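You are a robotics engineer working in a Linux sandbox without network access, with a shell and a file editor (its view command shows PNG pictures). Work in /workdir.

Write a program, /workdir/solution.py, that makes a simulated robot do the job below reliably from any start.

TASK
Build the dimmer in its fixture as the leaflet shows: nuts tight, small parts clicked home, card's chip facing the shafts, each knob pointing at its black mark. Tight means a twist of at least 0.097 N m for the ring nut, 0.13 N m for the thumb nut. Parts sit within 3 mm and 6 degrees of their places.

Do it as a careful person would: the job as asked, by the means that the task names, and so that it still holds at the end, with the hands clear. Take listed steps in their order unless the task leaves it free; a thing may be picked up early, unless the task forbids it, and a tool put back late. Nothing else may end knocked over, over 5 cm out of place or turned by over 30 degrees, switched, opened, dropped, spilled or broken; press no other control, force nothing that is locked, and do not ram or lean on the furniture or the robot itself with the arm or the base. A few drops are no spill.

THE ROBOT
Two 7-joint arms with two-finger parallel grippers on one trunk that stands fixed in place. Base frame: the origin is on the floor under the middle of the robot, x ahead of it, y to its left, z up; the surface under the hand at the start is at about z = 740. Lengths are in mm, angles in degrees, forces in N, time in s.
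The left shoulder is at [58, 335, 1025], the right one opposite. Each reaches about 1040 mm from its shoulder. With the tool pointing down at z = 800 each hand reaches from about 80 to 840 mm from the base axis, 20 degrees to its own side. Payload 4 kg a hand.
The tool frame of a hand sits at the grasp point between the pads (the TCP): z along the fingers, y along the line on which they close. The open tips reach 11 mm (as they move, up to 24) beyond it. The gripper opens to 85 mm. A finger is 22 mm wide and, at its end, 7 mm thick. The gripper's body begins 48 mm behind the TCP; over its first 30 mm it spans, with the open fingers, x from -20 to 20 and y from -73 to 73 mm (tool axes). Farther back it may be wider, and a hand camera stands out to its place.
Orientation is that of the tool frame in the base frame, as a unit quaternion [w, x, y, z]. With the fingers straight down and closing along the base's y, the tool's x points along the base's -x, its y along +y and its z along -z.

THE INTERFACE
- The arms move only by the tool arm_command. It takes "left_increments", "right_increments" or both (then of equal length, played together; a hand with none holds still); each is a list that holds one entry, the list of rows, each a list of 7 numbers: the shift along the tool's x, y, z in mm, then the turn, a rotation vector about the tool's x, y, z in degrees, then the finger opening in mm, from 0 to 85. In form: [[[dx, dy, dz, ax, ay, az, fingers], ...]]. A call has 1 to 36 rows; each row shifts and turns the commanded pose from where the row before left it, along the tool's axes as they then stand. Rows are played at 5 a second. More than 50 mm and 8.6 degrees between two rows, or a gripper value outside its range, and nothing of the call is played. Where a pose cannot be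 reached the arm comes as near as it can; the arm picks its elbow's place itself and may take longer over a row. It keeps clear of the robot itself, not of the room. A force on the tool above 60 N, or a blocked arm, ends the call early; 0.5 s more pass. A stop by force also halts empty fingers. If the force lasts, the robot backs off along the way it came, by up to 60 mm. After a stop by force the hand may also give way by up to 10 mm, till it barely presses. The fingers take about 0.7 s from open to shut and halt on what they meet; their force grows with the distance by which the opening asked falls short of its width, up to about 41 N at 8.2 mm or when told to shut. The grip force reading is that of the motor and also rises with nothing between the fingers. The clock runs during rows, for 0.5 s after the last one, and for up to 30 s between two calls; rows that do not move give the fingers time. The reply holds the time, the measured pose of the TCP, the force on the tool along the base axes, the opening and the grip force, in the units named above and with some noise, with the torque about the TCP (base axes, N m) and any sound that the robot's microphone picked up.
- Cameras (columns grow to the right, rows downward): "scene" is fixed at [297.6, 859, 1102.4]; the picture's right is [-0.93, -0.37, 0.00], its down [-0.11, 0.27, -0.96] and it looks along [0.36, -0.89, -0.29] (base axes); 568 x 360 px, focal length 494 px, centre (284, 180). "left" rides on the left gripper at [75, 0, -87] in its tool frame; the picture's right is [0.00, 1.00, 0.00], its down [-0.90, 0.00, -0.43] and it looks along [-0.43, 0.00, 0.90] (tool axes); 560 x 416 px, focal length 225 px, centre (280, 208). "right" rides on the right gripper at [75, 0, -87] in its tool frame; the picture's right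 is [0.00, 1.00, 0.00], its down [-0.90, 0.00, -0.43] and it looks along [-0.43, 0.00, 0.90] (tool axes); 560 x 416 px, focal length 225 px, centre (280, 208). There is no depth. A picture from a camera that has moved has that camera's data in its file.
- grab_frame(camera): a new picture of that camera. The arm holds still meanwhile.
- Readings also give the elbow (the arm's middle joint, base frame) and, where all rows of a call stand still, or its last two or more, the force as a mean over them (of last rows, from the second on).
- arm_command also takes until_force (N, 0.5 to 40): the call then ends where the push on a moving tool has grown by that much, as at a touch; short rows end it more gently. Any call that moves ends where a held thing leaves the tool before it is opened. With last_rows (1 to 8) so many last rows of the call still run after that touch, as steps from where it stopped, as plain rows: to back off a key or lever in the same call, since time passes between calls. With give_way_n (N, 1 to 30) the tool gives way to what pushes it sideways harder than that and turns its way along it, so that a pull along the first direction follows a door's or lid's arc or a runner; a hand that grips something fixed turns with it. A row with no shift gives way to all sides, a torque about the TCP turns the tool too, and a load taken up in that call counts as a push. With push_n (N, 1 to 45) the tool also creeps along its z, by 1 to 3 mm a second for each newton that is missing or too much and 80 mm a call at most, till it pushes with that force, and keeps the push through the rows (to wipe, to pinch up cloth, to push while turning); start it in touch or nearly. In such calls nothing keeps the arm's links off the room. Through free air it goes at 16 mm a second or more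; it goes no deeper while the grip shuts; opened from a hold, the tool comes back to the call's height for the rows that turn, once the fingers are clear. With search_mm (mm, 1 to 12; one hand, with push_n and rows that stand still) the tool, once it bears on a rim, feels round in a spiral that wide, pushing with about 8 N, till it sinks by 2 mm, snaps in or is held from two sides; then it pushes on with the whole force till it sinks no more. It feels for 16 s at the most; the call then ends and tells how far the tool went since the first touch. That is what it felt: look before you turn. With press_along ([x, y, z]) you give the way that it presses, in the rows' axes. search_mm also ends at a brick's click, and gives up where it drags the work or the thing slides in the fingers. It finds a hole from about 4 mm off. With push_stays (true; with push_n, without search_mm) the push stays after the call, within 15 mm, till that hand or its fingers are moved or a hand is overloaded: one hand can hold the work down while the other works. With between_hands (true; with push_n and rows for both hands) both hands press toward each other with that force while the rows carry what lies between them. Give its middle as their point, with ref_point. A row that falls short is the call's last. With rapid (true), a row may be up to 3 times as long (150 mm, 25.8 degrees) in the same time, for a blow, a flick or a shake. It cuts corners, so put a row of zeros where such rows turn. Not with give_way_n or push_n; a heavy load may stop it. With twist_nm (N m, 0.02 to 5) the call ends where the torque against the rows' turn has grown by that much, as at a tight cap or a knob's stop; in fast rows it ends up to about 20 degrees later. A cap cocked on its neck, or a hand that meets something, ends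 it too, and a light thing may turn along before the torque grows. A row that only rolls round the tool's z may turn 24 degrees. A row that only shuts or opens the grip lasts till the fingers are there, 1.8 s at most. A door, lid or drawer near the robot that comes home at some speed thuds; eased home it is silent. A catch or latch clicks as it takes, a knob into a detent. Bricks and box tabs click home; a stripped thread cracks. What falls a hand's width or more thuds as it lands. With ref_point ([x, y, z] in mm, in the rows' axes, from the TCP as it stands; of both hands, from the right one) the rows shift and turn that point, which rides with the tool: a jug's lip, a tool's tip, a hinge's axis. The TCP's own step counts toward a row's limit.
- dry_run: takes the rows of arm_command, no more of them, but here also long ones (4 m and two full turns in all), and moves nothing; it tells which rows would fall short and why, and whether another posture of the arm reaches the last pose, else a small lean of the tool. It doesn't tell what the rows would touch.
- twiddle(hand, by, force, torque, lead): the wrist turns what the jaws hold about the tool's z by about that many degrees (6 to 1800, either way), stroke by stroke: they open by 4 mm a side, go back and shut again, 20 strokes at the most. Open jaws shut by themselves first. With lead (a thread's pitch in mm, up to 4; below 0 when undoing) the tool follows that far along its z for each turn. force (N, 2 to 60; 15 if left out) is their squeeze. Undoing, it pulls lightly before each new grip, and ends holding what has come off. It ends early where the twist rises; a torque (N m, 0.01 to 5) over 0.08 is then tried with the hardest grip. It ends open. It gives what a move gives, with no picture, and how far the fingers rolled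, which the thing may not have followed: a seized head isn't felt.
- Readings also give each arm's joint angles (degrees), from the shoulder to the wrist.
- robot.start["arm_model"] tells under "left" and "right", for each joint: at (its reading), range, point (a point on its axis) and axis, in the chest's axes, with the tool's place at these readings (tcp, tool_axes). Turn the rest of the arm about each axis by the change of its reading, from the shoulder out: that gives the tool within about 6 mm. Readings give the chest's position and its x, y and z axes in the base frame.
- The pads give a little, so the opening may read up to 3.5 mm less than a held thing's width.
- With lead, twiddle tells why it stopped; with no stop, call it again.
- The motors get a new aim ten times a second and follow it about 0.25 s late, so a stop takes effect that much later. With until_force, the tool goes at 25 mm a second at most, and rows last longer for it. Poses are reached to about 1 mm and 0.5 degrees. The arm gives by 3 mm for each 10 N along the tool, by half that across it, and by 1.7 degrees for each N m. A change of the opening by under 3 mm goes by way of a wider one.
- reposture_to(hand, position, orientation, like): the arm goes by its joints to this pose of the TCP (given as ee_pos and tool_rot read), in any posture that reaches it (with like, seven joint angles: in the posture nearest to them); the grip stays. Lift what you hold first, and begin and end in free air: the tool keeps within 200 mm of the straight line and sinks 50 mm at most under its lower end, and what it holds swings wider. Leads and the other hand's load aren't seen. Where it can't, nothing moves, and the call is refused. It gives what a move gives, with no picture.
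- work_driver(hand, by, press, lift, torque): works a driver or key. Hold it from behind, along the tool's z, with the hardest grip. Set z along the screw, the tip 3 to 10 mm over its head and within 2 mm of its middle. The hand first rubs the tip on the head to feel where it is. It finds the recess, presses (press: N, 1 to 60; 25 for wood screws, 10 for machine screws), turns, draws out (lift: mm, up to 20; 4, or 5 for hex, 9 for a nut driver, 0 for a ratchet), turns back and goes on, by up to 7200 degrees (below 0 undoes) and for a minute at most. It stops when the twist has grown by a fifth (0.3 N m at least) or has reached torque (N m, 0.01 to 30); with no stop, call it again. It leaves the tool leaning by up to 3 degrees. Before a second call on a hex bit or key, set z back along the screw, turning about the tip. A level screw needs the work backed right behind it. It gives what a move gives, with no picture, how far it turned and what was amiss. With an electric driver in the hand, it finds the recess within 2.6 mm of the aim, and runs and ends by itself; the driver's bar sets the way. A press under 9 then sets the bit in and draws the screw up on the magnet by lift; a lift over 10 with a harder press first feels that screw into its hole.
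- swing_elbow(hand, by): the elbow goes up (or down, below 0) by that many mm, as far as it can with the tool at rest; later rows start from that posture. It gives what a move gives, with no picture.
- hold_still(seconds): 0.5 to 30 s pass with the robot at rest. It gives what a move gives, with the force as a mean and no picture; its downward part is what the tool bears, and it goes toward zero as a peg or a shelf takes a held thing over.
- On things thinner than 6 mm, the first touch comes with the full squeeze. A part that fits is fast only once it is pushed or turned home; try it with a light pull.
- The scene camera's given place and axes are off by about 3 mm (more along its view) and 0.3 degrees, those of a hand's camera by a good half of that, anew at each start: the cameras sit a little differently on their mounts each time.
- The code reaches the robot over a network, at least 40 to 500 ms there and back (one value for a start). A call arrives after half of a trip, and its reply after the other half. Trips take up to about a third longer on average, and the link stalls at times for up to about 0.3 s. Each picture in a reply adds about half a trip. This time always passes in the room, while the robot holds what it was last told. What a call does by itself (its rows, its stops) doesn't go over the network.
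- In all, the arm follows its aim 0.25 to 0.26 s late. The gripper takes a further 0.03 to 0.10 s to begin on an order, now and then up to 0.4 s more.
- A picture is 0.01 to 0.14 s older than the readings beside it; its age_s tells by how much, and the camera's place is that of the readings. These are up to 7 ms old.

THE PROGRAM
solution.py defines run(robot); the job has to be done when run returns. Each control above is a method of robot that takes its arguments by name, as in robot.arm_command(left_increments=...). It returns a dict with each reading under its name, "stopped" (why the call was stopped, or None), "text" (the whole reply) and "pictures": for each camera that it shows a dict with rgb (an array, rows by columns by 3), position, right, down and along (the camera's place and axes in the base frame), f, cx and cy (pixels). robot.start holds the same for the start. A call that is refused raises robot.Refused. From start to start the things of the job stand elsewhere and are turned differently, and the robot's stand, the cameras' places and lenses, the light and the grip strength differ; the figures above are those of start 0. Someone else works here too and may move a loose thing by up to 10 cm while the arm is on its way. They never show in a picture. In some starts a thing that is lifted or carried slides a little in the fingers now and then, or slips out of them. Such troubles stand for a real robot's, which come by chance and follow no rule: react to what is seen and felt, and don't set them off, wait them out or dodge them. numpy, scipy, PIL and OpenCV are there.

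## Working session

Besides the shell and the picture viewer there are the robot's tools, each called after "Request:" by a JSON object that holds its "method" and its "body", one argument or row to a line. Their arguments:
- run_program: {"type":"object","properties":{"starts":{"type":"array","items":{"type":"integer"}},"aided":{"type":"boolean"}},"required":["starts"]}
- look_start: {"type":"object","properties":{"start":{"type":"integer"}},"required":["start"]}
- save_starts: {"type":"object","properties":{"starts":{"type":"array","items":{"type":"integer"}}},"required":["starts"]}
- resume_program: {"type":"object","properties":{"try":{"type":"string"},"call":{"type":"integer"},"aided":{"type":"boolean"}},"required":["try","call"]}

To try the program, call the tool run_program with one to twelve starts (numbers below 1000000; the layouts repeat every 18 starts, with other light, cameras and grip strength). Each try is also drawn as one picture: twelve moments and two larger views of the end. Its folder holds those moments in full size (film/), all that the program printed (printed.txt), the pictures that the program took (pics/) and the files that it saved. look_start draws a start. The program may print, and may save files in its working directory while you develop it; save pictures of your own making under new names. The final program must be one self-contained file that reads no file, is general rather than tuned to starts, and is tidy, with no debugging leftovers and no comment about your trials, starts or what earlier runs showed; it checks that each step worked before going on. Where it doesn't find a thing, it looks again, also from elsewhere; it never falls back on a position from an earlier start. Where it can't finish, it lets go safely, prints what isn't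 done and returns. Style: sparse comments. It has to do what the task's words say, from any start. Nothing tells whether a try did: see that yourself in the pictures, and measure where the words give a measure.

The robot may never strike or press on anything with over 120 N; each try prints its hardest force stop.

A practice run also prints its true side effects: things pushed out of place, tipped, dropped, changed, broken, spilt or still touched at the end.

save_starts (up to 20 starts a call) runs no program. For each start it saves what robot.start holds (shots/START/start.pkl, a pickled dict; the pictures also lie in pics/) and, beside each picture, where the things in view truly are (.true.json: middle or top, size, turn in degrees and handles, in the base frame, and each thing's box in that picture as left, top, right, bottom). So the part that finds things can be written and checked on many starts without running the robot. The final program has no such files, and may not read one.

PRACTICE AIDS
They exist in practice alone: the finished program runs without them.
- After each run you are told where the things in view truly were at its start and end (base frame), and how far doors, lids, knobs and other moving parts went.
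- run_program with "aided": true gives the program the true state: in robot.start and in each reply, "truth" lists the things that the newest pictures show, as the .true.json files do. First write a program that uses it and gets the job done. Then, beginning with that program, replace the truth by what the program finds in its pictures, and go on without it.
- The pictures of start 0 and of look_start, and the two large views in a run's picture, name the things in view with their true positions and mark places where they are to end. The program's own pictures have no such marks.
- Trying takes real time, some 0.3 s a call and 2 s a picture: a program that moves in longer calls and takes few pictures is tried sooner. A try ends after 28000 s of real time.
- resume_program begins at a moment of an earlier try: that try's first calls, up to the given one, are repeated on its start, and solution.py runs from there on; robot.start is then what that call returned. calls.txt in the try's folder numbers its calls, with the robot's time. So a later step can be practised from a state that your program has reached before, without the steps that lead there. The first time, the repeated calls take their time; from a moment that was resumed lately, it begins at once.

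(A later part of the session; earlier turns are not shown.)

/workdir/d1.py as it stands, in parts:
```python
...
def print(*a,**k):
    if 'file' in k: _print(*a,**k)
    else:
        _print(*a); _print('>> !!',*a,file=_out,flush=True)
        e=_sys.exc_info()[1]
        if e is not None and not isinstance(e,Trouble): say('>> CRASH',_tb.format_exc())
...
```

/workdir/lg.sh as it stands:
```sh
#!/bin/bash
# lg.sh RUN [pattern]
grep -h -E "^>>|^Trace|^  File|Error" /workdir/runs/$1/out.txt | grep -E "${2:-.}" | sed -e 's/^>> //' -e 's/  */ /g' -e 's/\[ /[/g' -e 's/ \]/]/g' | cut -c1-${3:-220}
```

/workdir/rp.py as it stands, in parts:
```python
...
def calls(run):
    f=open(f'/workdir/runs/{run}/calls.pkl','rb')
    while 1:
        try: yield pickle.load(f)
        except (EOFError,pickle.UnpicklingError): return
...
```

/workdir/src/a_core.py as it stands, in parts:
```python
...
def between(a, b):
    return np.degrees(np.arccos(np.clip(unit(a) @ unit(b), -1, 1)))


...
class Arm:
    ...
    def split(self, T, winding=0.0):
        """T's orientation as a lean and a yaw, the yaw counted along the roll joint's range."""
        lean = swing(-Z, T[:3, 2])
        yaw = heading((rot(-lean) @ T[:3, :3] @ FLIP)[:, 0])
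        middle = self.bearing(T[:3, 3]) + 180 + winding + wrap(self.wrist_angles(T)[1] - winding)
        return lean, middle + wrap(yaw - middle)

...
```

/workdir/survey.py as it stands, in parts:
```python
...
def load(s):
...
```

```bash
cd /workdir && cat > t50.py <<'E'
from rp import *
run,h=sys.argv[1:3]; a,b=map(int,sys.argv[3:5]); n=-1; last=None
for name,kw,r in calls(run):
    if name=='meta': continue
    n+=1
    if a<=n<=b and isinstance(r,dict) and (h+'_increments' in kw or kw.get('hand')==h):
        q=np.array(r[h+'_joint angles'])
        if len(sys.argv)>5 and last is not None and abs(q-last).max()<float(sys.argv[5]): continue
        last=q
        w,x,y,z=r[h+'_tool_rot']; R=Rotation.from_quat([x,y,z,w]).as_matrix()
        print(n,np.round(r[h+'_ee_pos']).astype(int),'lean %.0f'%between(R[:,2],-Z),q.round().astype(int),np.round(r[h+'_elbow']).astype(int),(r['stopped'] or '')[:30],[l[:110] for l in r['text'].split('\n') if 'short' in l or 'reach' in l][:1])
E
grep -n "did not get to\|HANDOVER\|====" runs/020_start13/out.txt | cut -c1-100 | sed -n '1,32p'; python - <<'E'
import pickle
f=open('/workdir/runs/020_start13/calls.pkl','rb'); s=pickle.load(f)[2]
print(s['arm_model']['left']['range'], s['arm_model']['right']['range'])
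E
```

```text
22:>> ==== board t= 47.4 call 18 02:56:09 cpu=4
53:>> ==== relay t= 110.1 call 42 02:57:20 cpu=13
70:>> ==== relay t= 135.8 call 53 02:57:46 cpu=14
132:>> HANDOVER [480.    39.98 845.13 -35.18  35.18  84.92]
137:>> ==== relay t= 278.9 call 103 03:01:00 cpu=46
176:>> HANDOVER [480.    39.98 845.13 -35.18  35.18  84.92]
226:>> ==== card t= 473.9 call 173 03:05:24 cpu=79
243:>> ==== card t= 497.9 call 184 03:05:48 cpu=79
270:>> HANDOVER [480.    39.98 841.81 -35.18  35.18  84.92]
275:>> ==== card t= 567.8 call 207 03:07:17 cpu=96
303:>> ==== card t= 648.6 call 227 03:09:24 cpu=151
332:>> ==== fuse t= 728.6 call 247 03:11:24 cpu=204
356:>> ==== fuse t= 770.3 call 264 03:12:15 cpu=211
379:>> ==== fuse t= 835.1 call 282 03:13:53 cpu=244
445:>> ==== cover t= 965.4 call 334 03:16:16 cpu=257
469:>> ==== left thumb nut t= 1022.0 call 352 03:17:44 cpu=258
483:>> ==== left thumb nut t= 1046.2 call 362 03:18:04 cpu=259
517:>> ==== left thumb nut t= 1130.8 call 388 03:19:39 cpu=270
557:>> ==== ring nut of the blue channel t= 1221.0 call 419 03:21:40 cpu=283
560:>> !! ring nut of the blue channel the left hand did not get to its place: None
561:>> ==== ring nut of the blue channel t= 1226.8 call 420 03:21:48 cpu=285
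571:>> !! ring nut of the blue channel the left hand did not get to its place: None
572:>> ==== ring nut of the blue channel t= 1245.4 call 427 03:22:19 cpu=294
582:>> !! ring nut of the blue channel the right hand did not get to its place: None
583:>> ==== ring nut of the blue channel t= 1264.1 call 434 03:22:44 cpu=300
616:>> ==== red lens t= 1333.8 call 458 03:24:13 cpu=318
626:>> !! red lens the left hand did not get to its place: None
627:>> ==== red lens t= 1352.2 call 465 03:24:37 cpu=324
660:>> ==== red lens t= 1415.5 call 490 03:25:48 cpu=338
700:>> ==== red lens t= 1498.3 call 521 03:27:31 cpu=357
740:>> ==== green lens t= 1581.8 call 551 03:29:13 cpu=379
772:>> ==== red knob t= 1638.9 call 575 03:30:25 cpu=392
[[-175.0, 175.0], [-126.0, 126.0], [-175.0, 175.0], [2.0, 145.0], [-175.0, 175.0], [-117.0, 117.0], [-175.0, 175.0]] [[-175.0, 175.0], [-126.0, 126.0], [-175.0, 175.0], [2.0, 145.0], [-175.0, 175.0], [-117.0, 117.0], [-175.0, 175.0]]
```

```bash
cd /workdir && python t50.py 020_start13 left 380 435 8; sed -n 557,560p runs/020_start13/out.txt | cut -c1-400;  sed -n 579,582p runs/020_start13/out.txt | cut -c1-400; python t50.py 020_start13 right 425 436; ./lg.sh 020_start13 'plan' 100 | sed -n '/ring nut/p'
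```

```text
380 [423 392 769] lean 0 [  7  37  24 122 -33  27  72] [ 312  303 1360]  []
383 [414 397 845] lean 35 [  0  33  52 142 -89  59 -73] [ 294  342 1375]  []
384 [408 400 842] lean 55 [ -94   61  -54  145 -139   15 -130] [  28  696 1234]  []
386 [408 400 882] lean 55 [ -99   57  -65  145 -140    8 -136] [  -7  676 1255]  []
387 [409 400 883] lean 15 [ -73   64 -101  126 -111  -70   59] [ 158  694 1214]  []
388 [409 400 882] lean 0 [ -58   74 -106  116 -112  -96  148] [ 263  677 1150]  []
389 [432 358 887] lean 0 [ -42   88 -121  113 -105 -118  176] [ 362  625 1045]  ['left hand out of reach, approached as far as the arm can: row 8 (row 8: joint 6, 7 at its end (1 is at the sho']
392 [597 332 888] lean 25 [-38  72 -95 106 -84 -90  91] [ 366  586 1162]  []
396 [416 400 820] lean 16 [ -68   88 -106  123 -101  -86  137] [ 205  727 1046]  []
398 [401 383 819] lean 0 [ -56   76  -96  122 -105  -88  103] [ 279  670 1138]  []
400 [415 410 818] lean 0 [ -54   91 -111  119  -99 -109  175] [ 294  681 1020]  []
402 [424 364 818] lean 0 [ -52   69  -88  118 -108  -79   37] [ 293  642 1184]  []
404 [418 397 820] lean 15 [ -67   89 -107  122 -102  -89  141] [ 209  722 1039]  []
405 [419 397 788] lean 15 [ -67   94 -104  121  -98  -89  149] [ 212  723 1004]  []
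410 [551 136 850] lean 35 [  10   76  -54   30 -140 -118  159] [ 461  268 1127]  []
420 [555 242 853] lean 11 [ -18   88 -110   77  -95 -117  176] [ 453  477 1044]  ['left hand out of reach, approached as far as the arm can: row 10 (row 10: joint 6, 7 at its end (1 is at the s']
424 [594 269 882] lean 25 [-26  69 -90 104 -86 -91  82] [ 405  516 1186]  []
427 [408 430 902] lean 0 [ -62   71 -107  113 -114  -97  130] [ 234  685 1168]  []
428 [438 360 899] lean 0 [ -42   86 -121  111 -106 -118  175] [ 361  621 1061]  ['left hand out of reach, approached as far as the arm can: row 11 (row 11: joint 6, 7 at its end (1 is at the s']
431 [600 330 891] lean 25 [-37  73 -97 106 -83 -92  91] [ 376  578 1155]  []
435 [538 298 894] lean 13 [ -29   87 -118  105  -86 -117  175] [ 418  548 1054]  ['left hand out of reach, approached as far as the arm can: row 15 (row 15: joint 6, 7 at its end (1 is at the s']
>> ==== ring nut of the blue channel t= 1221.0 call 419 03:21:40 cpu=283
>> plan ('ring nut', 561, 285, 100) cost=4.8 left w=14.6 lean=0
   #420 arm l17 t=1226.8 [554.6, 241.5, 852.6] F[-0.3, 0.3, 0.3] w38.5 g0.0
>> !! ring nut of the blue channel the left hand did not get to its place: None
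>> survey ring nut 4s [('tray', 538, -229, 77), ('ring nut', 615, 348, 100), ('ring nut', 562, 286, 100), ('yellow knob', 678, 329, 96), ('red knob', 637, 275, 90), ('blue lens', 671, -323, 86), ('blue knob', 434, 311, 86), ('red lens', 517, -251, 82), ('yellow lens', 418, -348, 65)]
>> plan ('ring nut', 562, 286, 100) cost=4.8 left w=14.6 lean=0
   #434 arm r16 t=1264.1 [415.5, -348.5, 896.5] F[0.4, 0.2, -0.1] w85.2 g0.0
>> !! ring nut of the blue channel the right hand did not get to its place: None
428 [ 565 -274  893] lean 17 [-19  39 -52 101  57  56 -31] [ 305 -423 1353]  ['left hand out of reach, approached as far as the arm can: row 11 (row 11: joint 6, 7 at its end (1 is at the s']
431 [ 636 -222  895] lean 28 [ -2  39 -35  97  63  46 -95] [ 323 -347 1352]  []
434 [ 416 -348  896] lean 1 [-48  32 -64 115  36  54 -30] [ 201 -506 1383]  []
435 [ 459 -246  899] lean 1 [-34  52 -82 105  54  74  39] [ 326 -524 1289]  ['left hand out of reach, approached as far as the arm can: row 15 (row 15: joint 6, 7 at its end (1 is at the s']
plan ('ring nut', 561, 285, 100) cost=4.8 left w=14.6 lean=0
plan ('ring nut', 402, 72, 95) cost=4.5 right w=14.6 lean=0
plan ('ring nut', 562, 286, 100) cost=4.8 left w=14.6 lean=0
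plan ('ring nut', 460, 202, 95) cost=4.8 left w=14.6 lean=0
```

```bash
cd /workdir && ls && wc -l src/*.py && cat src/a_core.py
```

```text
build.py
d1.py
dev.py
e1.py
e2.py
e3.py
e4.py
e5.py
ed.py
g1.pkl
g1.py
g2.py
geo.py
lg.sh
lib.py
lint.py
m18.py
m19.py
m20.py
mont.py
old_collect.py
p1.py
p2.py
p3.py
p4.py
pics
pm.py
quick.py
raw.sh
rp.py
runs
shots
skip.py
sl.py
solution.py
src
src_v16
src_v19
start0
survey.py
t1.py
t10.py
t11.py
t12.py
t13.py
t14.py
t15.py
t16.py
t17.py
t2.py
t20.py
t21.py
t22.py
t23.py
t24.py
t25.py
t26.py
t27.py
t28.py
t3.py
t30.py
t31.py
t32.py
t33.py
t34.py
t35.py
t36.py
t37.py
t38.py
t39.py
t4.py
t40.py
t41.py
t42.py
t43.py
t44.py
t45.py
t46.py
t47.py
t48.py
t49.py
t5.py
t50.py
t6.py
t7.py
t8.py
t9.py
truth.py
tw.py
v
  260 src/a_core.py
  181 src/b_shapes.py
  227 src/c_vision.py
  234 src/d_plan.py
  274 src/e_find.py
  660 src/f_job.py
   31 src/z_dev.py
 1867 total
"""Builds the four-channel dimmer in its fixture. Lengths in mm, angles in degrees, forces in N."""
import dataclasses
import functools
import itertools

import cv2
import numpy as np
from scipy.spatial.transform import Rotation

X, Y, Z = np.eye(3)
FLIP = np.diag([-1.0, 1.0, -1.0])


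class Trouble(Exception):
    """A step did not work."""


# ---------------------------------------------------------------- geometry

def rot(v):
    return cv2.Rodrigues(np.radians(np.asarray(v, float)))[0]


def rotvec(R):
    return Rotation.from_matrix(R[:3, :3]).as_rotvec(degrees=True)


def pose(p=(0, 0, 0), R=np.eye(3)):
    T = np.eye(4)
    T[:3, :3], T[:3, 3] = R, p
    return T


def flat(x, y, z, yaw=0.0):
    return pose((x, y, z), rot(Z * yaw))


def inv(T):
    return pose(-T[:3, :3].T @ T[:3, 3], T[:3, :3].T)


def apply(T, P):
    return np.asarray(P, float) @ T[:3, :3].T + T[:3, 3]


def shifted(T, d):
    return pose(T[:3, 3] + d, T[:3, :3])


def apart(A, B):
    return np.linalg.norm(A[:2, 3] - B[:2, 3])


def unit(v):
    return v / (np.sqrt((v * v).sum(-1, keepdims=True)) + 1e-9)


def wrap(a):
    return (a + 180) % 360 - 180


def heading(v):
    return np.degrees(np.arctan2(v[1], v[0]))


def around(angles):
    a = np.radians(angles)
    return np.stack([np.cos(a), np.sin(a), 0 * a], -1)


def lattice(*ticks):
    return np.array(list(itertools.product(*ticks)), float)


def cross(a, b):
    return a[..., [1, 2, 0]] * b[..., [2, 0, 1]] - a[..., [2, 0, 1]] * b[..., [1, 2, 0]]


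def between(a, b):
    return np.degrees(np.arccos(np.clip(unit(a) @ unit(b), -1, 1)))


def swing(a, b):
    """The shortest rotation vector that takes direction a to b."""
    return unit(cross(a, b)) * between(a, b)


def downward(p, yaw=0.0, lean=0.0, toward=0.0):
    """A tool pose with the fingers down, their tips leaning in the direction toward."""
    return pose(p, rot(rot(Z * toward) @ -Y * lean) @ rot(Z * yaw) @ FLIP)


def tip_depth(opening):
    """How far the finger tips reach beyond the TCP."""
    return np.sqrt(57.1 ** 2 - (opening / 2 - 4.9) ** 2) - 32.4


# ---------------------------------------------------------------- arms

UPPER_ARM, FOREARM, HAND = 420.8, 314.4, 309.5
REACH = 729.0
GIVE = 0.8  # mm for each N that the tool presses down with


class Arm:
    def __init__(self, robot, name):
        self.robot, self.name = robot, name
        self.side = 1 if name == "left" else -1
        chest = np.array(robot.start["chest position"], float)
        joints = np.array(robot.start["arm_model"][name]["point"], float)
        self.shoulder = chest + [joints[0, 0], joints[0, 1], joints[1, 2]]
        self.fingers, self.fixture, self.load, self.held, self.sounds = 85.0, None, None, 0.0, ""
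        self.read(robot.start)
        self.aim = self.now
        self.eye = Eye(robot.start["pictures"][name], self.now)

    def read(self, reply):
        w, x, y, z = reply[self.name + "_tool_rot"]
        self.now = pose(reply[self.name + "_ee_pos"], Rotation.from_quat([x, y, z, w]).as_matrix())
        self.winding = -self.side * reply[self.name + "_joint angles"][6]
        self.width = reply[self.name + "_width"]
        self.force = np.array(reply[self.name + "_force"], float)
        self.sounds += str(reply.get("heard") or "")
        self.reply = reply
        return reply

    @property
    def at(self):
        return self.now[:3, 3]

    def bearing(self, p):
        return heading(p - self.shoulder)

    def stretch(self, T):
        return np.linalg.norm(T[:3, 3] - HAND * T[:3, 2] - self.shoulder)

    def wrist_angles(self, T):
        """The wrist's bend, the hand's roll (0 in mid range), and whether the wrist has to flip over to get there."""
        span = T[:3, 3] - HAND * T[:3, 2] - self.shoulder
        d, along = np.linalg.norm(span), unit(span)
        a = min((UPPER_ARM ** 2 - FOREARM ** 2 + d * d) / (2 * d), UPPER_ARM)
        up = rot(along * -12 * self.side) @ unit(Z - along * along[2])
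        forearm = unit(span - a * along - np.sqrt(UPPER_ARM ** 2 - a * a) * up)
        across = unit(cross(cross(along, up), forearm))
        inward, aside = -across @ T[:3, 2], cross(forearm, across) @ T[:3, 2]
        return between(forearm, T[:3, 2]), heading(T[:3, :3].T @ forearm), inward < 0.25 and abs(aside) < 0.42

    def reaches(self, T, limit=REACH):
        if not 330 < self.stretch(T) <= limit:
            return False
        bend, roll, flipped = self.wrist_angles(T)
        return 18 < bend < 110 and abs(roll) < 163 and not flipped

    def eased(self, T, limit=REACH - 4):
        """T, leaned just enough to be within reach."""
        axis = rot(Z * self.bearing(T[:3, 3])) @ -Y
        for lean in range(60):
            out = pose(T[:3, 3], rot(axis * lean) @ T[:3, :3])
            if self.stretch(out) <= limit:
                break
        return out

    def over(self, p, yaw, opening):
        """The most upright pose that has the finger tips at p."""
        R = self.eased(downward(p + Z * tip_depth(opening), yaw), REACH)[:3, :3]
        return pose(p - R[:, 2] * tip_depth(opening), R)

    def split(self, T, winding=0.0):
        """T's orientation as a lean and a yaw, the yaw counted along the roll joint's range."""
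        lean = swing(-Z, T[:3, 2])
        yaw = heading((rot(-lean) @ T[:3, :3] @ FLIP)[:, 0])
        middle = self.bearing(T[:3, 3]) + 180 + winding + wrap(self.wrist_angles(T)[1] - winding)
        return lean, middle + wrap(yaw - middle)

    def path(self, targets, speed):
        """Poses a row apart along straight lines through the targets, from the commanded pose."""
        path = [self.aim]
        lean1, yaw1 = self.split(self.aim, self.winding)
        for T in targets:
            lean0, yaw0, (lean1, yaw1) = lean1, yaw1, self.split(T)
            if np.linalg.norm(rotvec(inv(path[-1]) @ T)) < 20 and apart(T, path[-1]) < 35:
                yaw1 = yaw0 + wrap(yaw1 - yaw0)
            turn = np.hypot(np.linalg.norm(lean1 - lean0), yaw1 - yaw0)
            start = path[-1][:3, 3]
            n = int(np.ceil(max(np.linalg.norm(T[:3, 3] - start) / speed, turn / 7.5, 0.1) - 1e-3))
            for s in np.arange(1, n + 1) / n:
                R = rot(lean0 + s * (lean1 - lean0)) @ rot(Z * (yaw0 + s * (yaw1 - yaw0))) @ FLIP
                path.append(pose(start + s * (T[:3, 3] - start), R))
        return path

    def rows(self, targets, fingers=None, speed=45.0, rest=0):
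        self.fingers = self.fingers if fingers is None else float(np.clip(fingers, 0, 85))
        path = self.path(targets, speed)
        steps = [inv(a) @ b for a, b in zip(path, path[1:])]
        return [[*map(float, T[:3, 3]), *map(float, rotvec(T)), self.fingers] for T in steps] + [self.still()] * rest

    def still(self):
        return [0.0] * 6 + [self.fingers]

    def follow(self, rows, reply, pushing=False):
        """Keeps track of the commanded pose, which the tool misses by a little each time."""
        self.read(reply)
        for row in rows:
            self.aim = self.aim @ pose(row[:3], rot(row[3:6]))
        miss = inv(self.aim) @ self.now
        far, turn = self.error(self.aim)
        if "on the row's line" in reply["text"] and any(rows[0][:3]):
            way = unit(np.array(rows[0][:3]))
            self.aim = self.aim @ pose(way * (way @ miss[:3, 3]))
        elif reply["stopped"] or "now the measured" in reply["text"]:
            self.aim = self.now
        elif pushing:
            self.aim = shifted(self.now, -Z * GIVE * self.force[2])
        elif np.linalg.norm(self.force) < 3 and not any(rows[-1][:6]):
            share = 0.35 if far < 2 and turn < 1 else 0.8
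            self.aim = self.aim @ pose(share * miss[:3, 3], rot(share * rotvec(miss)))

    def play(self, rows, **options):
        for i in range(0, len(rows), 36):
            reply = self.robot.arm_command(**{self.name + "_increments": [rows[i:i + 36]]}, **options)
            self.follow(rows[i:i + 36], reply, "push_n" in options)
            if reply["stopped"]:
                break
        return self.reply

    def go(self, *targets, fingers=None, speed=45.0, rest=0, **options):
        return self.play(self.rows(targets, fingers, speed, rest), **options)

    def error(self, T):
        return np.linalg.norm(T[:3, 3] - self.at), np.linalg.norm(rotvec(inv(self.now) @ T))

    def settle(self, T, within=0.8, tries=3, **options):
        """Goes to T and corrects what the tool misses it by."""
        for _ in range(tries):
            self.go(T, rest=3, **options)
            far, turn = self.error(T)
            if self.reply["stopped"] or (far < within and turn < 0.8):
                break

    def grip(self, fingers):
        self.fingers = float(fingers)
        return self.play([self.still()] * 2)

    def look(self):
        picture = self.robot.grab_frame(camera=self.name)["pictures"][self.name]
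        self.eye.mounts = self.eye.mounts[-14:] + [inv(self.now) @ camera_pose(picture)]
        return View(self.eye, picture, self.width)


def together(moves, rest=0):
    """Plays the rows of both arms at once; moves maps each arm to its rows."""
    n = max(map(len, moves.values())) + rest
    for i in range(0, n, 36):
        piece = {arm: (rows + [arm.still()] * n)[i:min(i + 36, n)] for arm, rows in moves.items()}
        reply = next(iter(moves)).robot.arm_command(**{arm.name + "_increments": [piece[arm]] for arm in moves})
        for arm in moves:
            arm.follow(piece[arm], reply)
        if reply["stopped"]:
            break
    return reply
```

```bash
cd /workdir && cat src/f_job.py | head -420
```

```text
# ---------------------------------------------------------------- the job

@dataclasses.dataclass(eq=False)
class Step:
    """A part and its seat on the base part; rim is the height over the seat at which it first can touch."""
    name: str
    kind: Kind
    base: Kind
    seat: np.ndarray
    rim: float
    push: float = 0.0
    thread: float = 0.0
    pitch: float = 0.0
    torque: float = 0.0

    @property
    def top(self):
        return self.kind.shape.bounds[1][2]


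MARK = 135.0
CLICKS = ("snap", "click")
STEPS = [
    Step("board", board_kind, fixture_kind, flat(0, 0, 20), 7),
    Step("relay", relay_kind, board_kind, flat(13, 40, 2.5), 4.5, push=18),
    Step("card", card_kind, board_kind, flat(13, 0, 2), 5.3, push=14),
    Step("fuse", fuse_kind, board_kind, flat(13, -40.6, 9.5), 6.5, push=26),
    Step("cover", cover_kind, fixture_kind, flat(0, 0, 14), 55),
    *[Step(f"{side} thumb nut", thumb_kind, fixture_kind, flat(0, y, 44), 13, thread=4.8, pitch=0.8, torque=0.13)
      for side, y in (("left", STUD_Y), ("right", -STUD_Y))],
    *[Step(f"ring nut of the {colour} channel", ring_kind, board_kind, flat(SHAFT_X, y, 24), 25,
           thread=5.4, pitch=0.9, torque=0.097) for colour, y in CHANNELS.items()],
    *[Step(f"{colour} lens", lens_kinds[colour], cover_kind, flat(LENS_X, y, 24), 6, push=12)
      for colour, y in CHANNELS.items()],
    *[Step(f"{colour} knob", knob_kinds[colour], board_kind, flat(SHAFT_X, y, 35, MARK), 14, push=15)
      for colour, y in CHANNELS.items()],
]
IN_TRAY = {card_kind: flat(25, 45, 4), fuse_kind: flat(24.5, -45, 15.3)}
# Places to look from, beside the fixture: x, y outward, height, yaw, lean.
STATIONS = [(-50, 215, 160, 10, 0), (50, 215, 150, 179, 25), (-95, 125, 160, -15, 0), (70, 335, 150, 170, 25),
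            (-75, 345, 160, 35, 0), (70, 125, 150, 190, 30)]
FIXTURE_VIEWS = [(30, 50, 95, 0, 30), (20, 50, 110, 0, 0), (-10, 40, 110, 90, 0), (-30, 50, 110, 179, 12)]
PARK = (-120, 400, 160, 170, 0)
BENCH = np.array([600.0, 0.0, 740.0])


def top(thing):
    return apply(thing.pose, thing.kind.shape.skin)[:, 2].max()


class Job:
    def __init__(self, robot):
        self.robot = robot
        self.arms = [Arm(robot, name) for name in ("left", "right")]
        self.middle = BENCH
        self.built, self.loose, self.views = [Thing(fixture_kind, np.eye(4))], [], []
        self.in_tray, self.dismissed, self.upturned = set(IN_TRAY), [], []
        self.placed, self.wary, self.rolled = False, False, 0.0

    # ------------------------------------------------------------ moving

    def assembly(self, arm):
        return [Thing(thing.kind, arm.fixture @ thing.pose) for thing in self.built]

    @property
    def frame(self):
        """The fixture's pose for planning; each arm has its own, which differs a little."""
        return self.arms[0].fixture

    def heard(self, *sounds):
        return any(sound in arm.sounds for arm in self.arms for sound in sounds)

    def listen_anew(self):
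        for arm in self.arms:
            arm.sounds = ""

    def other(self, arm):
        return self.arms[arm is self.arms[0]]

    def handiest(self, T):
        """The arm to work at this pose in the fixture's frame, and the place as that arm has it."""
        def cost(arm):
            tool = downward(apply(arm.fixture, T[:3, 3]) + Z * 25)
            return max(arm.stretch(tool), 715) + apart(arm.now, tool) / 100

        arm = min(self.arms, key=cost)
        return arm, apply(arm.fixture, T[:3, 3])

    def station(self, arm, x, y, height, yaw, lean):
        return arm.eased(downward(self.middle + (x, y * arm.side, height), yaw * arm.side, lean))

    def headroom(self, arm, T, P):
        """How far the tool has to rise from T for its points P to pass over everything."""
        P = apply(T, P)
        least = 86 if not arm.load else 24 if any(thing.kind is cover_kind for thing in self.built) else 34
        rise = self.middle[2] + least - P[:, 2].min()
        for thing in self.assembly(arm) + self.loose if arm.load else ():
            Q, (low, high) = apply(inv(thing.ground), P), thing.kind.shape.bounds
            over = ((Q > low - 22) & (Q < high + 22))[:, :2].all(1)
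            if over.any():
                rise = max(rise, top(thing) + 12 - P[over, 2].min())
        return rise

    def route(self, arm, target):
        """Up, across at a safe height and down again, keeping away from the leaflet behind the fixture."""
        corners = []
        if apart(arm.aim, target) > 60:
            corners = [shifted(T, -X * max(T[0, 3] - self.middle[0] - 40, 0)) for T in (arm.aim, target)]
        path = arm.path([*corners, target], 17 if arm.load else 28)
        P = gripper(round(max(arm.width, arm.fingers))).skin[::3]
        if arm.load:
            P = np.vstack([P, apply(arm.load.pose, arm.load.kind.shape.skin)])
        heights = np.array([T[2, 3] + self.headroom(arm, arm.eased(T, REACH + 2), P) for T in path])
        steps = abs(np.subtract.outer(*[np.arange(len(path))] * 2))
        heights = (heights - 12 * np.maximum(steps - 1, 0)).max(1)
        if not arm.load:
            heights = np.maximum(heights, [T[2, 3] for T in path])
        return [arm.eased(pose((*T[:2, 3], z), T[:3, :3]), REACH + 2) for T, z in zip(path, heights)]

    def travel(self, arm, target, fingers=None):
        """Takes the tool to the target, or with a load to a place above it; the other hand keeps away."""
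        other = self.other(arm)
        if apart(other.now, self.station(other, *PARK)) > 40:
            self.travel_alone(other, self.station(other, *PARK))
        self.travel_alone(arm, target, fingers)

    def travel_alone(self, arm, target, fingers=None):
        way = self.route(arm, target)
        reply = arm.go(*way, *[target] * (not arm.load), fingers=fingers, speed=21 if arm.load else 32, rest=3)
        self.check_grip(arm)
        if reply["stopped"] or apart(arm.now, target) > 12:
            raise Trouble(f"the {arm.name} hand did not get to its place: {reply['stopped']}")

    def both_to(self, station):
        moves = {}
        for arm in self.arms:
            target = self.station(arm, *station)
            moves[arm] = arm.rows(self.route(arm, target) + [target], 85)
        together(moves, rest=3)

    # ------------------------------------------------------------ looking

    def find_fixture(self):
        pictures = self.robot.start["pictures"]
        views = [View(arm.eye, pictures[arm.name], arm.width) for arm in self.arms]
        views.append(View(Eye(pictures["scene"], np.eye(4)), pictures["scene"]))
        for station in STATIONS:
            for T, _ in slab_guesses(fixture_kind, views, BENCH, 1):
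                self.middle = T[:3, 3]
                if all(self.calibrate(arm, T) for arm in self.arms):
                    self.middle = np.mean([arm.fixture[:3, 3] for arm in self.arms], 0)
                    return
            self.middle = BENCH
            self.both_to(station)
            views = views[-4:] + [arm.look() for arm in self.arms]
        raise Trouble("the fixture was not found")

    def calibrate(self, arm, T):
        views = []
        for station in FIXTURE_VIEWS:
            self.travel(arm, self.station(arm, *station))
            views.append(arm.look())
        arm.eye.errors = np.zeros(7)
        arm.fixture = calibrate(arm.eye, sweep(FIXTURE, turned(T, range(-4, 5, 2)), grid(10, 1.5), views)[0], views)
        return support(FIXTURE, arm.fixture, views)[0] > 0.55

    def large(self, arm):
        return self.assembly(arm) + [thing for thing in self.loose if thing.kind.large]

    def survey(self, wanted):
        """Looks over the bench from one pair of places after another, till a part of this kind is seen."""
        self.loose, self.views, seen = [], [], []
        for k in range(0, len(STATIONS), 2):
            views = []
            for station in STATIONS[k:k + 2]:
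                self.both_to(station)
                views += [arm.look() for arm in self.arms]
            for kind in (tray_kind, cover_kind, board_kind):
                if all(thing.kind is not kind for thing in self.built + self.loose):
                    found = find_large(kind, views, self.middle, self.large(self.arms[0]))
                    self.loose += [found] if found and found.score > 0.45 else []
            self.note(find_small(views, self.middle, self.large(self.arms[0])))
            self.views, seen = self.views or views, seen + views
            if not self.candidates(wanted) and not wanted.large:
                self.note(self.fallen(wanted, seen, lambda p: on_bench(p, self.middle)))
            if self.candidates(wanted):
                return
        self.in_tray, self.dismissed = set(IN_TRAY), []
        raise Trouble(f"no {wanted.name} was found")

    def fallen(self, kind, views, near):
        """Parts of this kind in any position, where nothing else is known to stand."""
        arm = self.arms[0]
        taken = [thing for thing in self.assembly(arm) + self.loose if not thing.kind.large and thing.score > 0.75]

        def vacant(p):
            return near(p) and clearance(p[None], taken) > 3

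        return find_fallen(kind, views, self.middle, self.large(arm), vacant)

    def note(self, things):
        for thing in things:
            if thing.kind is ring_kind and not thing.fall and any(apart(thing.pose, T) < 12 for T in self.upturned):
                thing.turn_over()
        self.loose = [old for old in self.loose if old.kind.large
                      or all(apart(old.ground, new.ground) > 12 for new in things)] + things

    def candidates(self, kind):
        if kind in self.in_tray:
            return [Thing(kind, thing.pose @ IN_TRAY[kind]) for thing in self.loose if thing.kind is tray_kind]
        return [thing for thing in self.loose if thing.kind is kind and thing.score > 0.5
                and all(apart(thing.pose, T) > 20 for T in self.dismissed)]

    def look_round(self, arm, p, height=75):
        """Pictures of the place p from up to three sides."""
        for yaw in (180, 110, 250):
            tool = arm.eased(downward(p + Z * height, arm.bearing(p) + yaw))
            self.travel(arm, arm.eased(shifted(tool, unit(tool[:3, 0] * (1, 1, 0)) * -25)), 85)
            yield arm.look()

    def look_closely(self, arm, thing):
        """Renews what is known of the things around the part, and returns it as it now stands."""
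        kind, view = thing.kind, arm.look()
        in_tray = kind in self.in_tray
        for old in [old for old in self.loose if old.kind.large and apart(old.pose, thing.pose) < 100]:
            self.loose.remove(old)
            needed = old.kind is (tray_kind if in_tray else kind)
            new = settle_on(old, [view], self.large(arm))
            if new.score < 0.5 and needed:
                new = find_large(old.kind, [view], self.middle, self.large(arm))
            self.loose += [new] if new and new.score > 0.45 else [] if needed else [old]
        self.loose = [other for other in self.loose if other is not thing]

        def near(p):
            return np.linalg.norm(p[:2] - thing.at[:2]) < 150

        def nearest():
            found = [new for new in self.candidates(kind) if near(new.at)]
            return min(found, key=lambda new: apart(new.pose, thing.pose), default=None)

        self.note(find_small([view], self.middle, self.large(arm), near))
        seen = nearest()
        if in_tray and seen and kind is card_kind and (silhouette(view, kind, seen.pose) or 0) < 0.3:
            self.in_tray.discard(kind)
            in_tray = seen = None
        sure = seen and seen.score > 0.7 and apart(seen.pose, thing.pose) < 12 and not thing.fall and not self.wary
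        if not (sure or in_tray or kind.large):
            self.loose = [other for other in self.loose if other is not seen]
            self.note(self.fallen(kind, [view, *self.look_round(arm, (seen or thing).at)], near))
            seen = nearest()
        return seen

    # ------------------------------------------------------------ planning

    def obstacles(self, thing=None):
        return self.assembly(self.arms[0]) + [other for other in self.loose if other is not thing]

    def meeting(self, taker, hold):
        """The part's pose for a handover: both hands lean alike, each from its own side, above everything."""
        half = between(hold.tool[:3, 2], -Z) / 2
        ways = [rot(X * -half * taker.side) @ Z, rot(X * half * taker.side) @ -Z]
        R = Rotation.align_vectors(ways, [Z, hold.tool[:3, 2]])[0].as_matrix()
        low = apply(pose(R=R) @ hold.tool, gripper(round(hold.width)).skin)[:, 2].min()
        return pose((np.clip(self.middle[0] - 110, 480, 560), self.middle[1], self.middle[2] + 90 - low), R)

    def plan(self, thing, goals, before=None):
        """How to bring the part to one of the goals; one that lies goes from hand to hand."""
        kind, here = thing.kind, self.obstacles(before or thing)
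        fixed = [part for part in self.assembly(self.arms[0]) if (kind, part.kind) != (fuse_kind, card_kind)]
        if not thing.lies:
            return choose(self.arms, kind.grips, thing.pose, goals, here, fixed)
        best = Plan()
        for giver, hold in itertools.product(self.arms, stub_grips(thing)):
            taker, opening = self.other(giver), hold.width + SPARE
            T = self.meeting(taker, hold)
            cost = hold.cost + posture_cost(giver, thing.pose @ hold.tool, opening, here)
            if cost < best.cost and giver.reaches(T @ hold.tool):
                ends = goals if kind is card_kind else turned(pose(T[:3, 3]), range(0, 360, 90))
                then = choose([taker], high_grips(kind, hold), T, ends, [(gripper(round(hold.width)), T @ hold.tool)],
                              fixed)
                if cost + then.cost < best.cost:
                    best = Plan(cost + then.cost, giver, hold, T, then)
        return best

    def free_spots(self, thing):
        """Level poses on the bench at which the survey showed nothing but bench, the handiest first."""
        low, high = thing.kind.shape.bounds if thing.kind.large else np.outer((-1, 1), (22, 22, 0))
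        P = lattice(np.arange(low[0] - 16, high[0] + 20, 8), np.arange(low[1] - 16, high[1] + 20, 8), [0])
        cells, share = seen_from_above(self.views, ("bench",), self.middle, 0)
        free = (share > 0.3) | (thing.kind.shape.distance(apply(inv(thing.pose), cells.reshape(-1, 3))) < 6).reshape(
            share.shape)
        spots, large = [], thing.kind.large
        for x, y, yaw in itertools.product(range(-180, 161, 20), range(-400, 381, 20), range(0, 180, 15 if large else 45)):
            T = flat(*self.middle + (x, y, 0), yaw)
            i, j = np.rint((apply(T, P) - cells[0, 0])[:, :2].T / CELL).astype(int)
            if free[i.clip(0, free.shape[0] - 1), j.clip(0, free.shape[1] - 1)].all():
                spots += turned(T, (0, 180))
        near = thing.pose if large else pose(self.middle - X * 110)
        spots.sort(key=lambda T: apart(T, near) + 5 * max(
            min(np.linalg.norm((T[:3, 3] - arm.shoulder)[:2]) for arm in self.arms) - 640, 0))
        alike = 25 if thing.kind.period or thing.lies or thing.kind.shape is KNOB else 180
        kept = []
        for T in spots:
            if len(kept) < 60 and all(apart(T, U) > 50 or between(T[:3, 0], U[:3, 0]) > alike for U in kept):
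                kept.append(T)
                yield T

    def plan_stop(self, thing, goals):
        """A plan for setting the part down where it can be gripped anew."""
        rough, here, best = rough_grips(thing), self.obstacles(thing), Plan()
        fall = thing.fall if thing.lies else 0
        for tried, spot in enumerate(self.free_spots(thing)):
            there = Thing(thing.kind, spot @ thing.kind.rests[fall], fall=fall)
            if self.plan(there, goals, thing).cost < 18:
                plan = choose(self.arms, rough, thing.pose, [there.pose], here, here)
                best = min(best, plan, key=lambda plan: plan.cost)
            if best.cost < 12 + tried / 2:
                break
        return best

    # ------------------------------------------------------------ fetching

    def fetch(self, kind, goals):
        """Picks up a part of this kind with a grip that suits one of the goals; returns that plan."""
        for _ in range(9):
            if not self.candidates(kind):
                self.survey(kind)
            thing = min(self.candidates(kind), key=lambda thing: apart(thing.pose, goals[0])
                        - 2000 * min(thing.score, 0.7) + 500 * thing.lies)
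            plan = direct = self.plan(thing, goals)
            if plan.cost > 25 and kind not in self.in_tray:
                plan = min(plan, self.plan_stop(thing, goals), key=lambda plan: plan.cost)
            if plan.arm is None:
                self.dismissed.append(thing.pose)
                raise Trouble(f"the {kind.name} is out of reach")
            arm, seen = plan.arm, self.approach(plan, thing)
            if seen is None:
                continue
            # A fuse that fell back may lie askew on its holder; it shows well only on the bench.
            unsure = kind is fuse_kind and kind in self.in_tray and self.wary
            self.take(arm, seen, plan.grip)
            if plan.then:
                arm = self.hand_over(plan)
            if unsure or plan.then and kind is not card_kind:
                self.set_aside(arm)
            elif plan is direct:
                return plan.then or plan
            else:
                self.put_down(arm, plan.goal)
        raise Trouble(f"the {kind.name} could not be picked up")

    def approach(self, plan, thing):
        """Hovers over the part and returns it as it now stands, unless that calls for another plan."""
        arm, kind, tool = plan.arm, thing.kind, thing.pose @ plan.grip.tool
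        up = max(42, self.middle[2] + 56 + tip_depth(plan.grip.width) - tool[2, 3])
        hover, opening = arm.eased(shifted(tool, Z * up)), min(plan.grip.width + 24, 85)
        self.travel(arm, hover, opening)
        seen = self.look_closely(arm, thing)
        if seen is None:
            self.dismissed += [thing.pose] if thing.score < 0.7 else []
            return None
        if abs(seen.pose[2, 2]) > 0.9 and kind.period < 360 and (seen.fall or kind.shape is not KNOB):
            turn = wrap(heading(thing.pose[:3, 0]) - heading(seen.pose[:3, 0]))
            seen.pose = turned(seen.pose, [180 * round(turn / 180) if kind.period else turn])[0]
        if apart(seen.ground, thing.ground) > 12 or np.linalg.norm(rotvec(inv(thing.pose) @ seen.pose)) > 15:
            return None
        if arm.error(hover)[0] > 5:
            self.travel(arm, hover, opening)
        return seen

    def grasp(self, arm, thing, grip, way=Z):
        """Comes in against the direction way and shuts the fingers on the part."""
        tool, opening = thing.pose @ grip.tool, grip.width + SPARE
        tips = apply(tool, Z * tip_depth(grip.width)) @ way - 11 * abs(tool[:3, 0] @ way)
        clear = min((apply(thing.pose, thing.kind.shape.skin) @ way).max() - tips + 4, (arm.at - tool[:3, 3]) @ way)
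        arm.go(arm.eased(shifted(tool, way * clear), REACH + 2), fingers=opening, speed=5, rest=3, until_force=6)
        if not arm.reply["stopped"]:
            arm.settle(tool, 0.9, 2, speed=5, until_force=5)
        if arm.error(tool)[0] > 2.5:
            raise Trouble(f"the fingers did not get round the {thing.kind.name}")
        arm.grip(0)
        slack = {fuse_kind: 1.2, cover_kind: 5}.get(thing.kind, 2)
        if not grip.width - min(slack, 2.5) < arm.width < grip.width + slack:
            width = arm.width
            arm.grip(max(opening, width + RELEASE))
            raise Trouble(f"the fingers closed to {width} mm on the {thing.kind.name}")
        miss = apply(inv(arm.now), tool[:3, 3]) * (1, 0, 1)
        arm.load = Thing(thing.kind, pose(miss) @ inv(grip.tool), fall=thing.fall if thing.lies else 0)
        arm.held = arm.width

    def take(self, arm, thing, grip):
        self.in_tray.discard(thing.kind)
        self.grasp(arm, thing, grip)
        self.upturned = [T for T in self.upturned if apart(T, thing.pose) > 12]
        self.loose = [other for other in self.loose if other is not thing]
        arm.go(shifted(arm.aim, Z * 12), speed=4)
        self.check_grip(arm)

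    def check_grip(self, arm):
        if arm.load and (arm.width < arm.held - 2.5 or "left the tool" in (arm.reply["stopped"] or "")):
            raise Trouble(f"the {arm.load.kind.name} slipped in the fingers or out of them")

    def hand_over(self, plan):
        giver, taker, grip = plan.arm, plan.then.arm, plan.then.grip
        self.travel(giver, plan.goal @ inv(giver.load.pose))
        giver.settle(plan.goal @ inv(giver.load.pose), speed=15)
        self.check_grip(giver)
        thing = Thing(giver.load.kind, giver.now @ giver.load.pose)
        self.travel_alone(taker, shifted(thing.pose @ grip.tool, thing.pose[:3, 2] * 50), grip.width + SPARE)
        self.grasp(taker, thing, grip, thing.pose[:3, 2])
        self.let_go(giver, 50, -giver.now[:3, 2])
        self.check_grip(taker)
        return taker

    def set_aside(self, arm):
        """Puts the held part on a free piece of bench, or the upright card back into its slot."""
        thing, others = Thing(arm.load.kind, arm.now @ arm.load.pose, fall=arm.load.fall), self.obstacles()
        slotted = thing.kind is card_kind and not thing.fall
```

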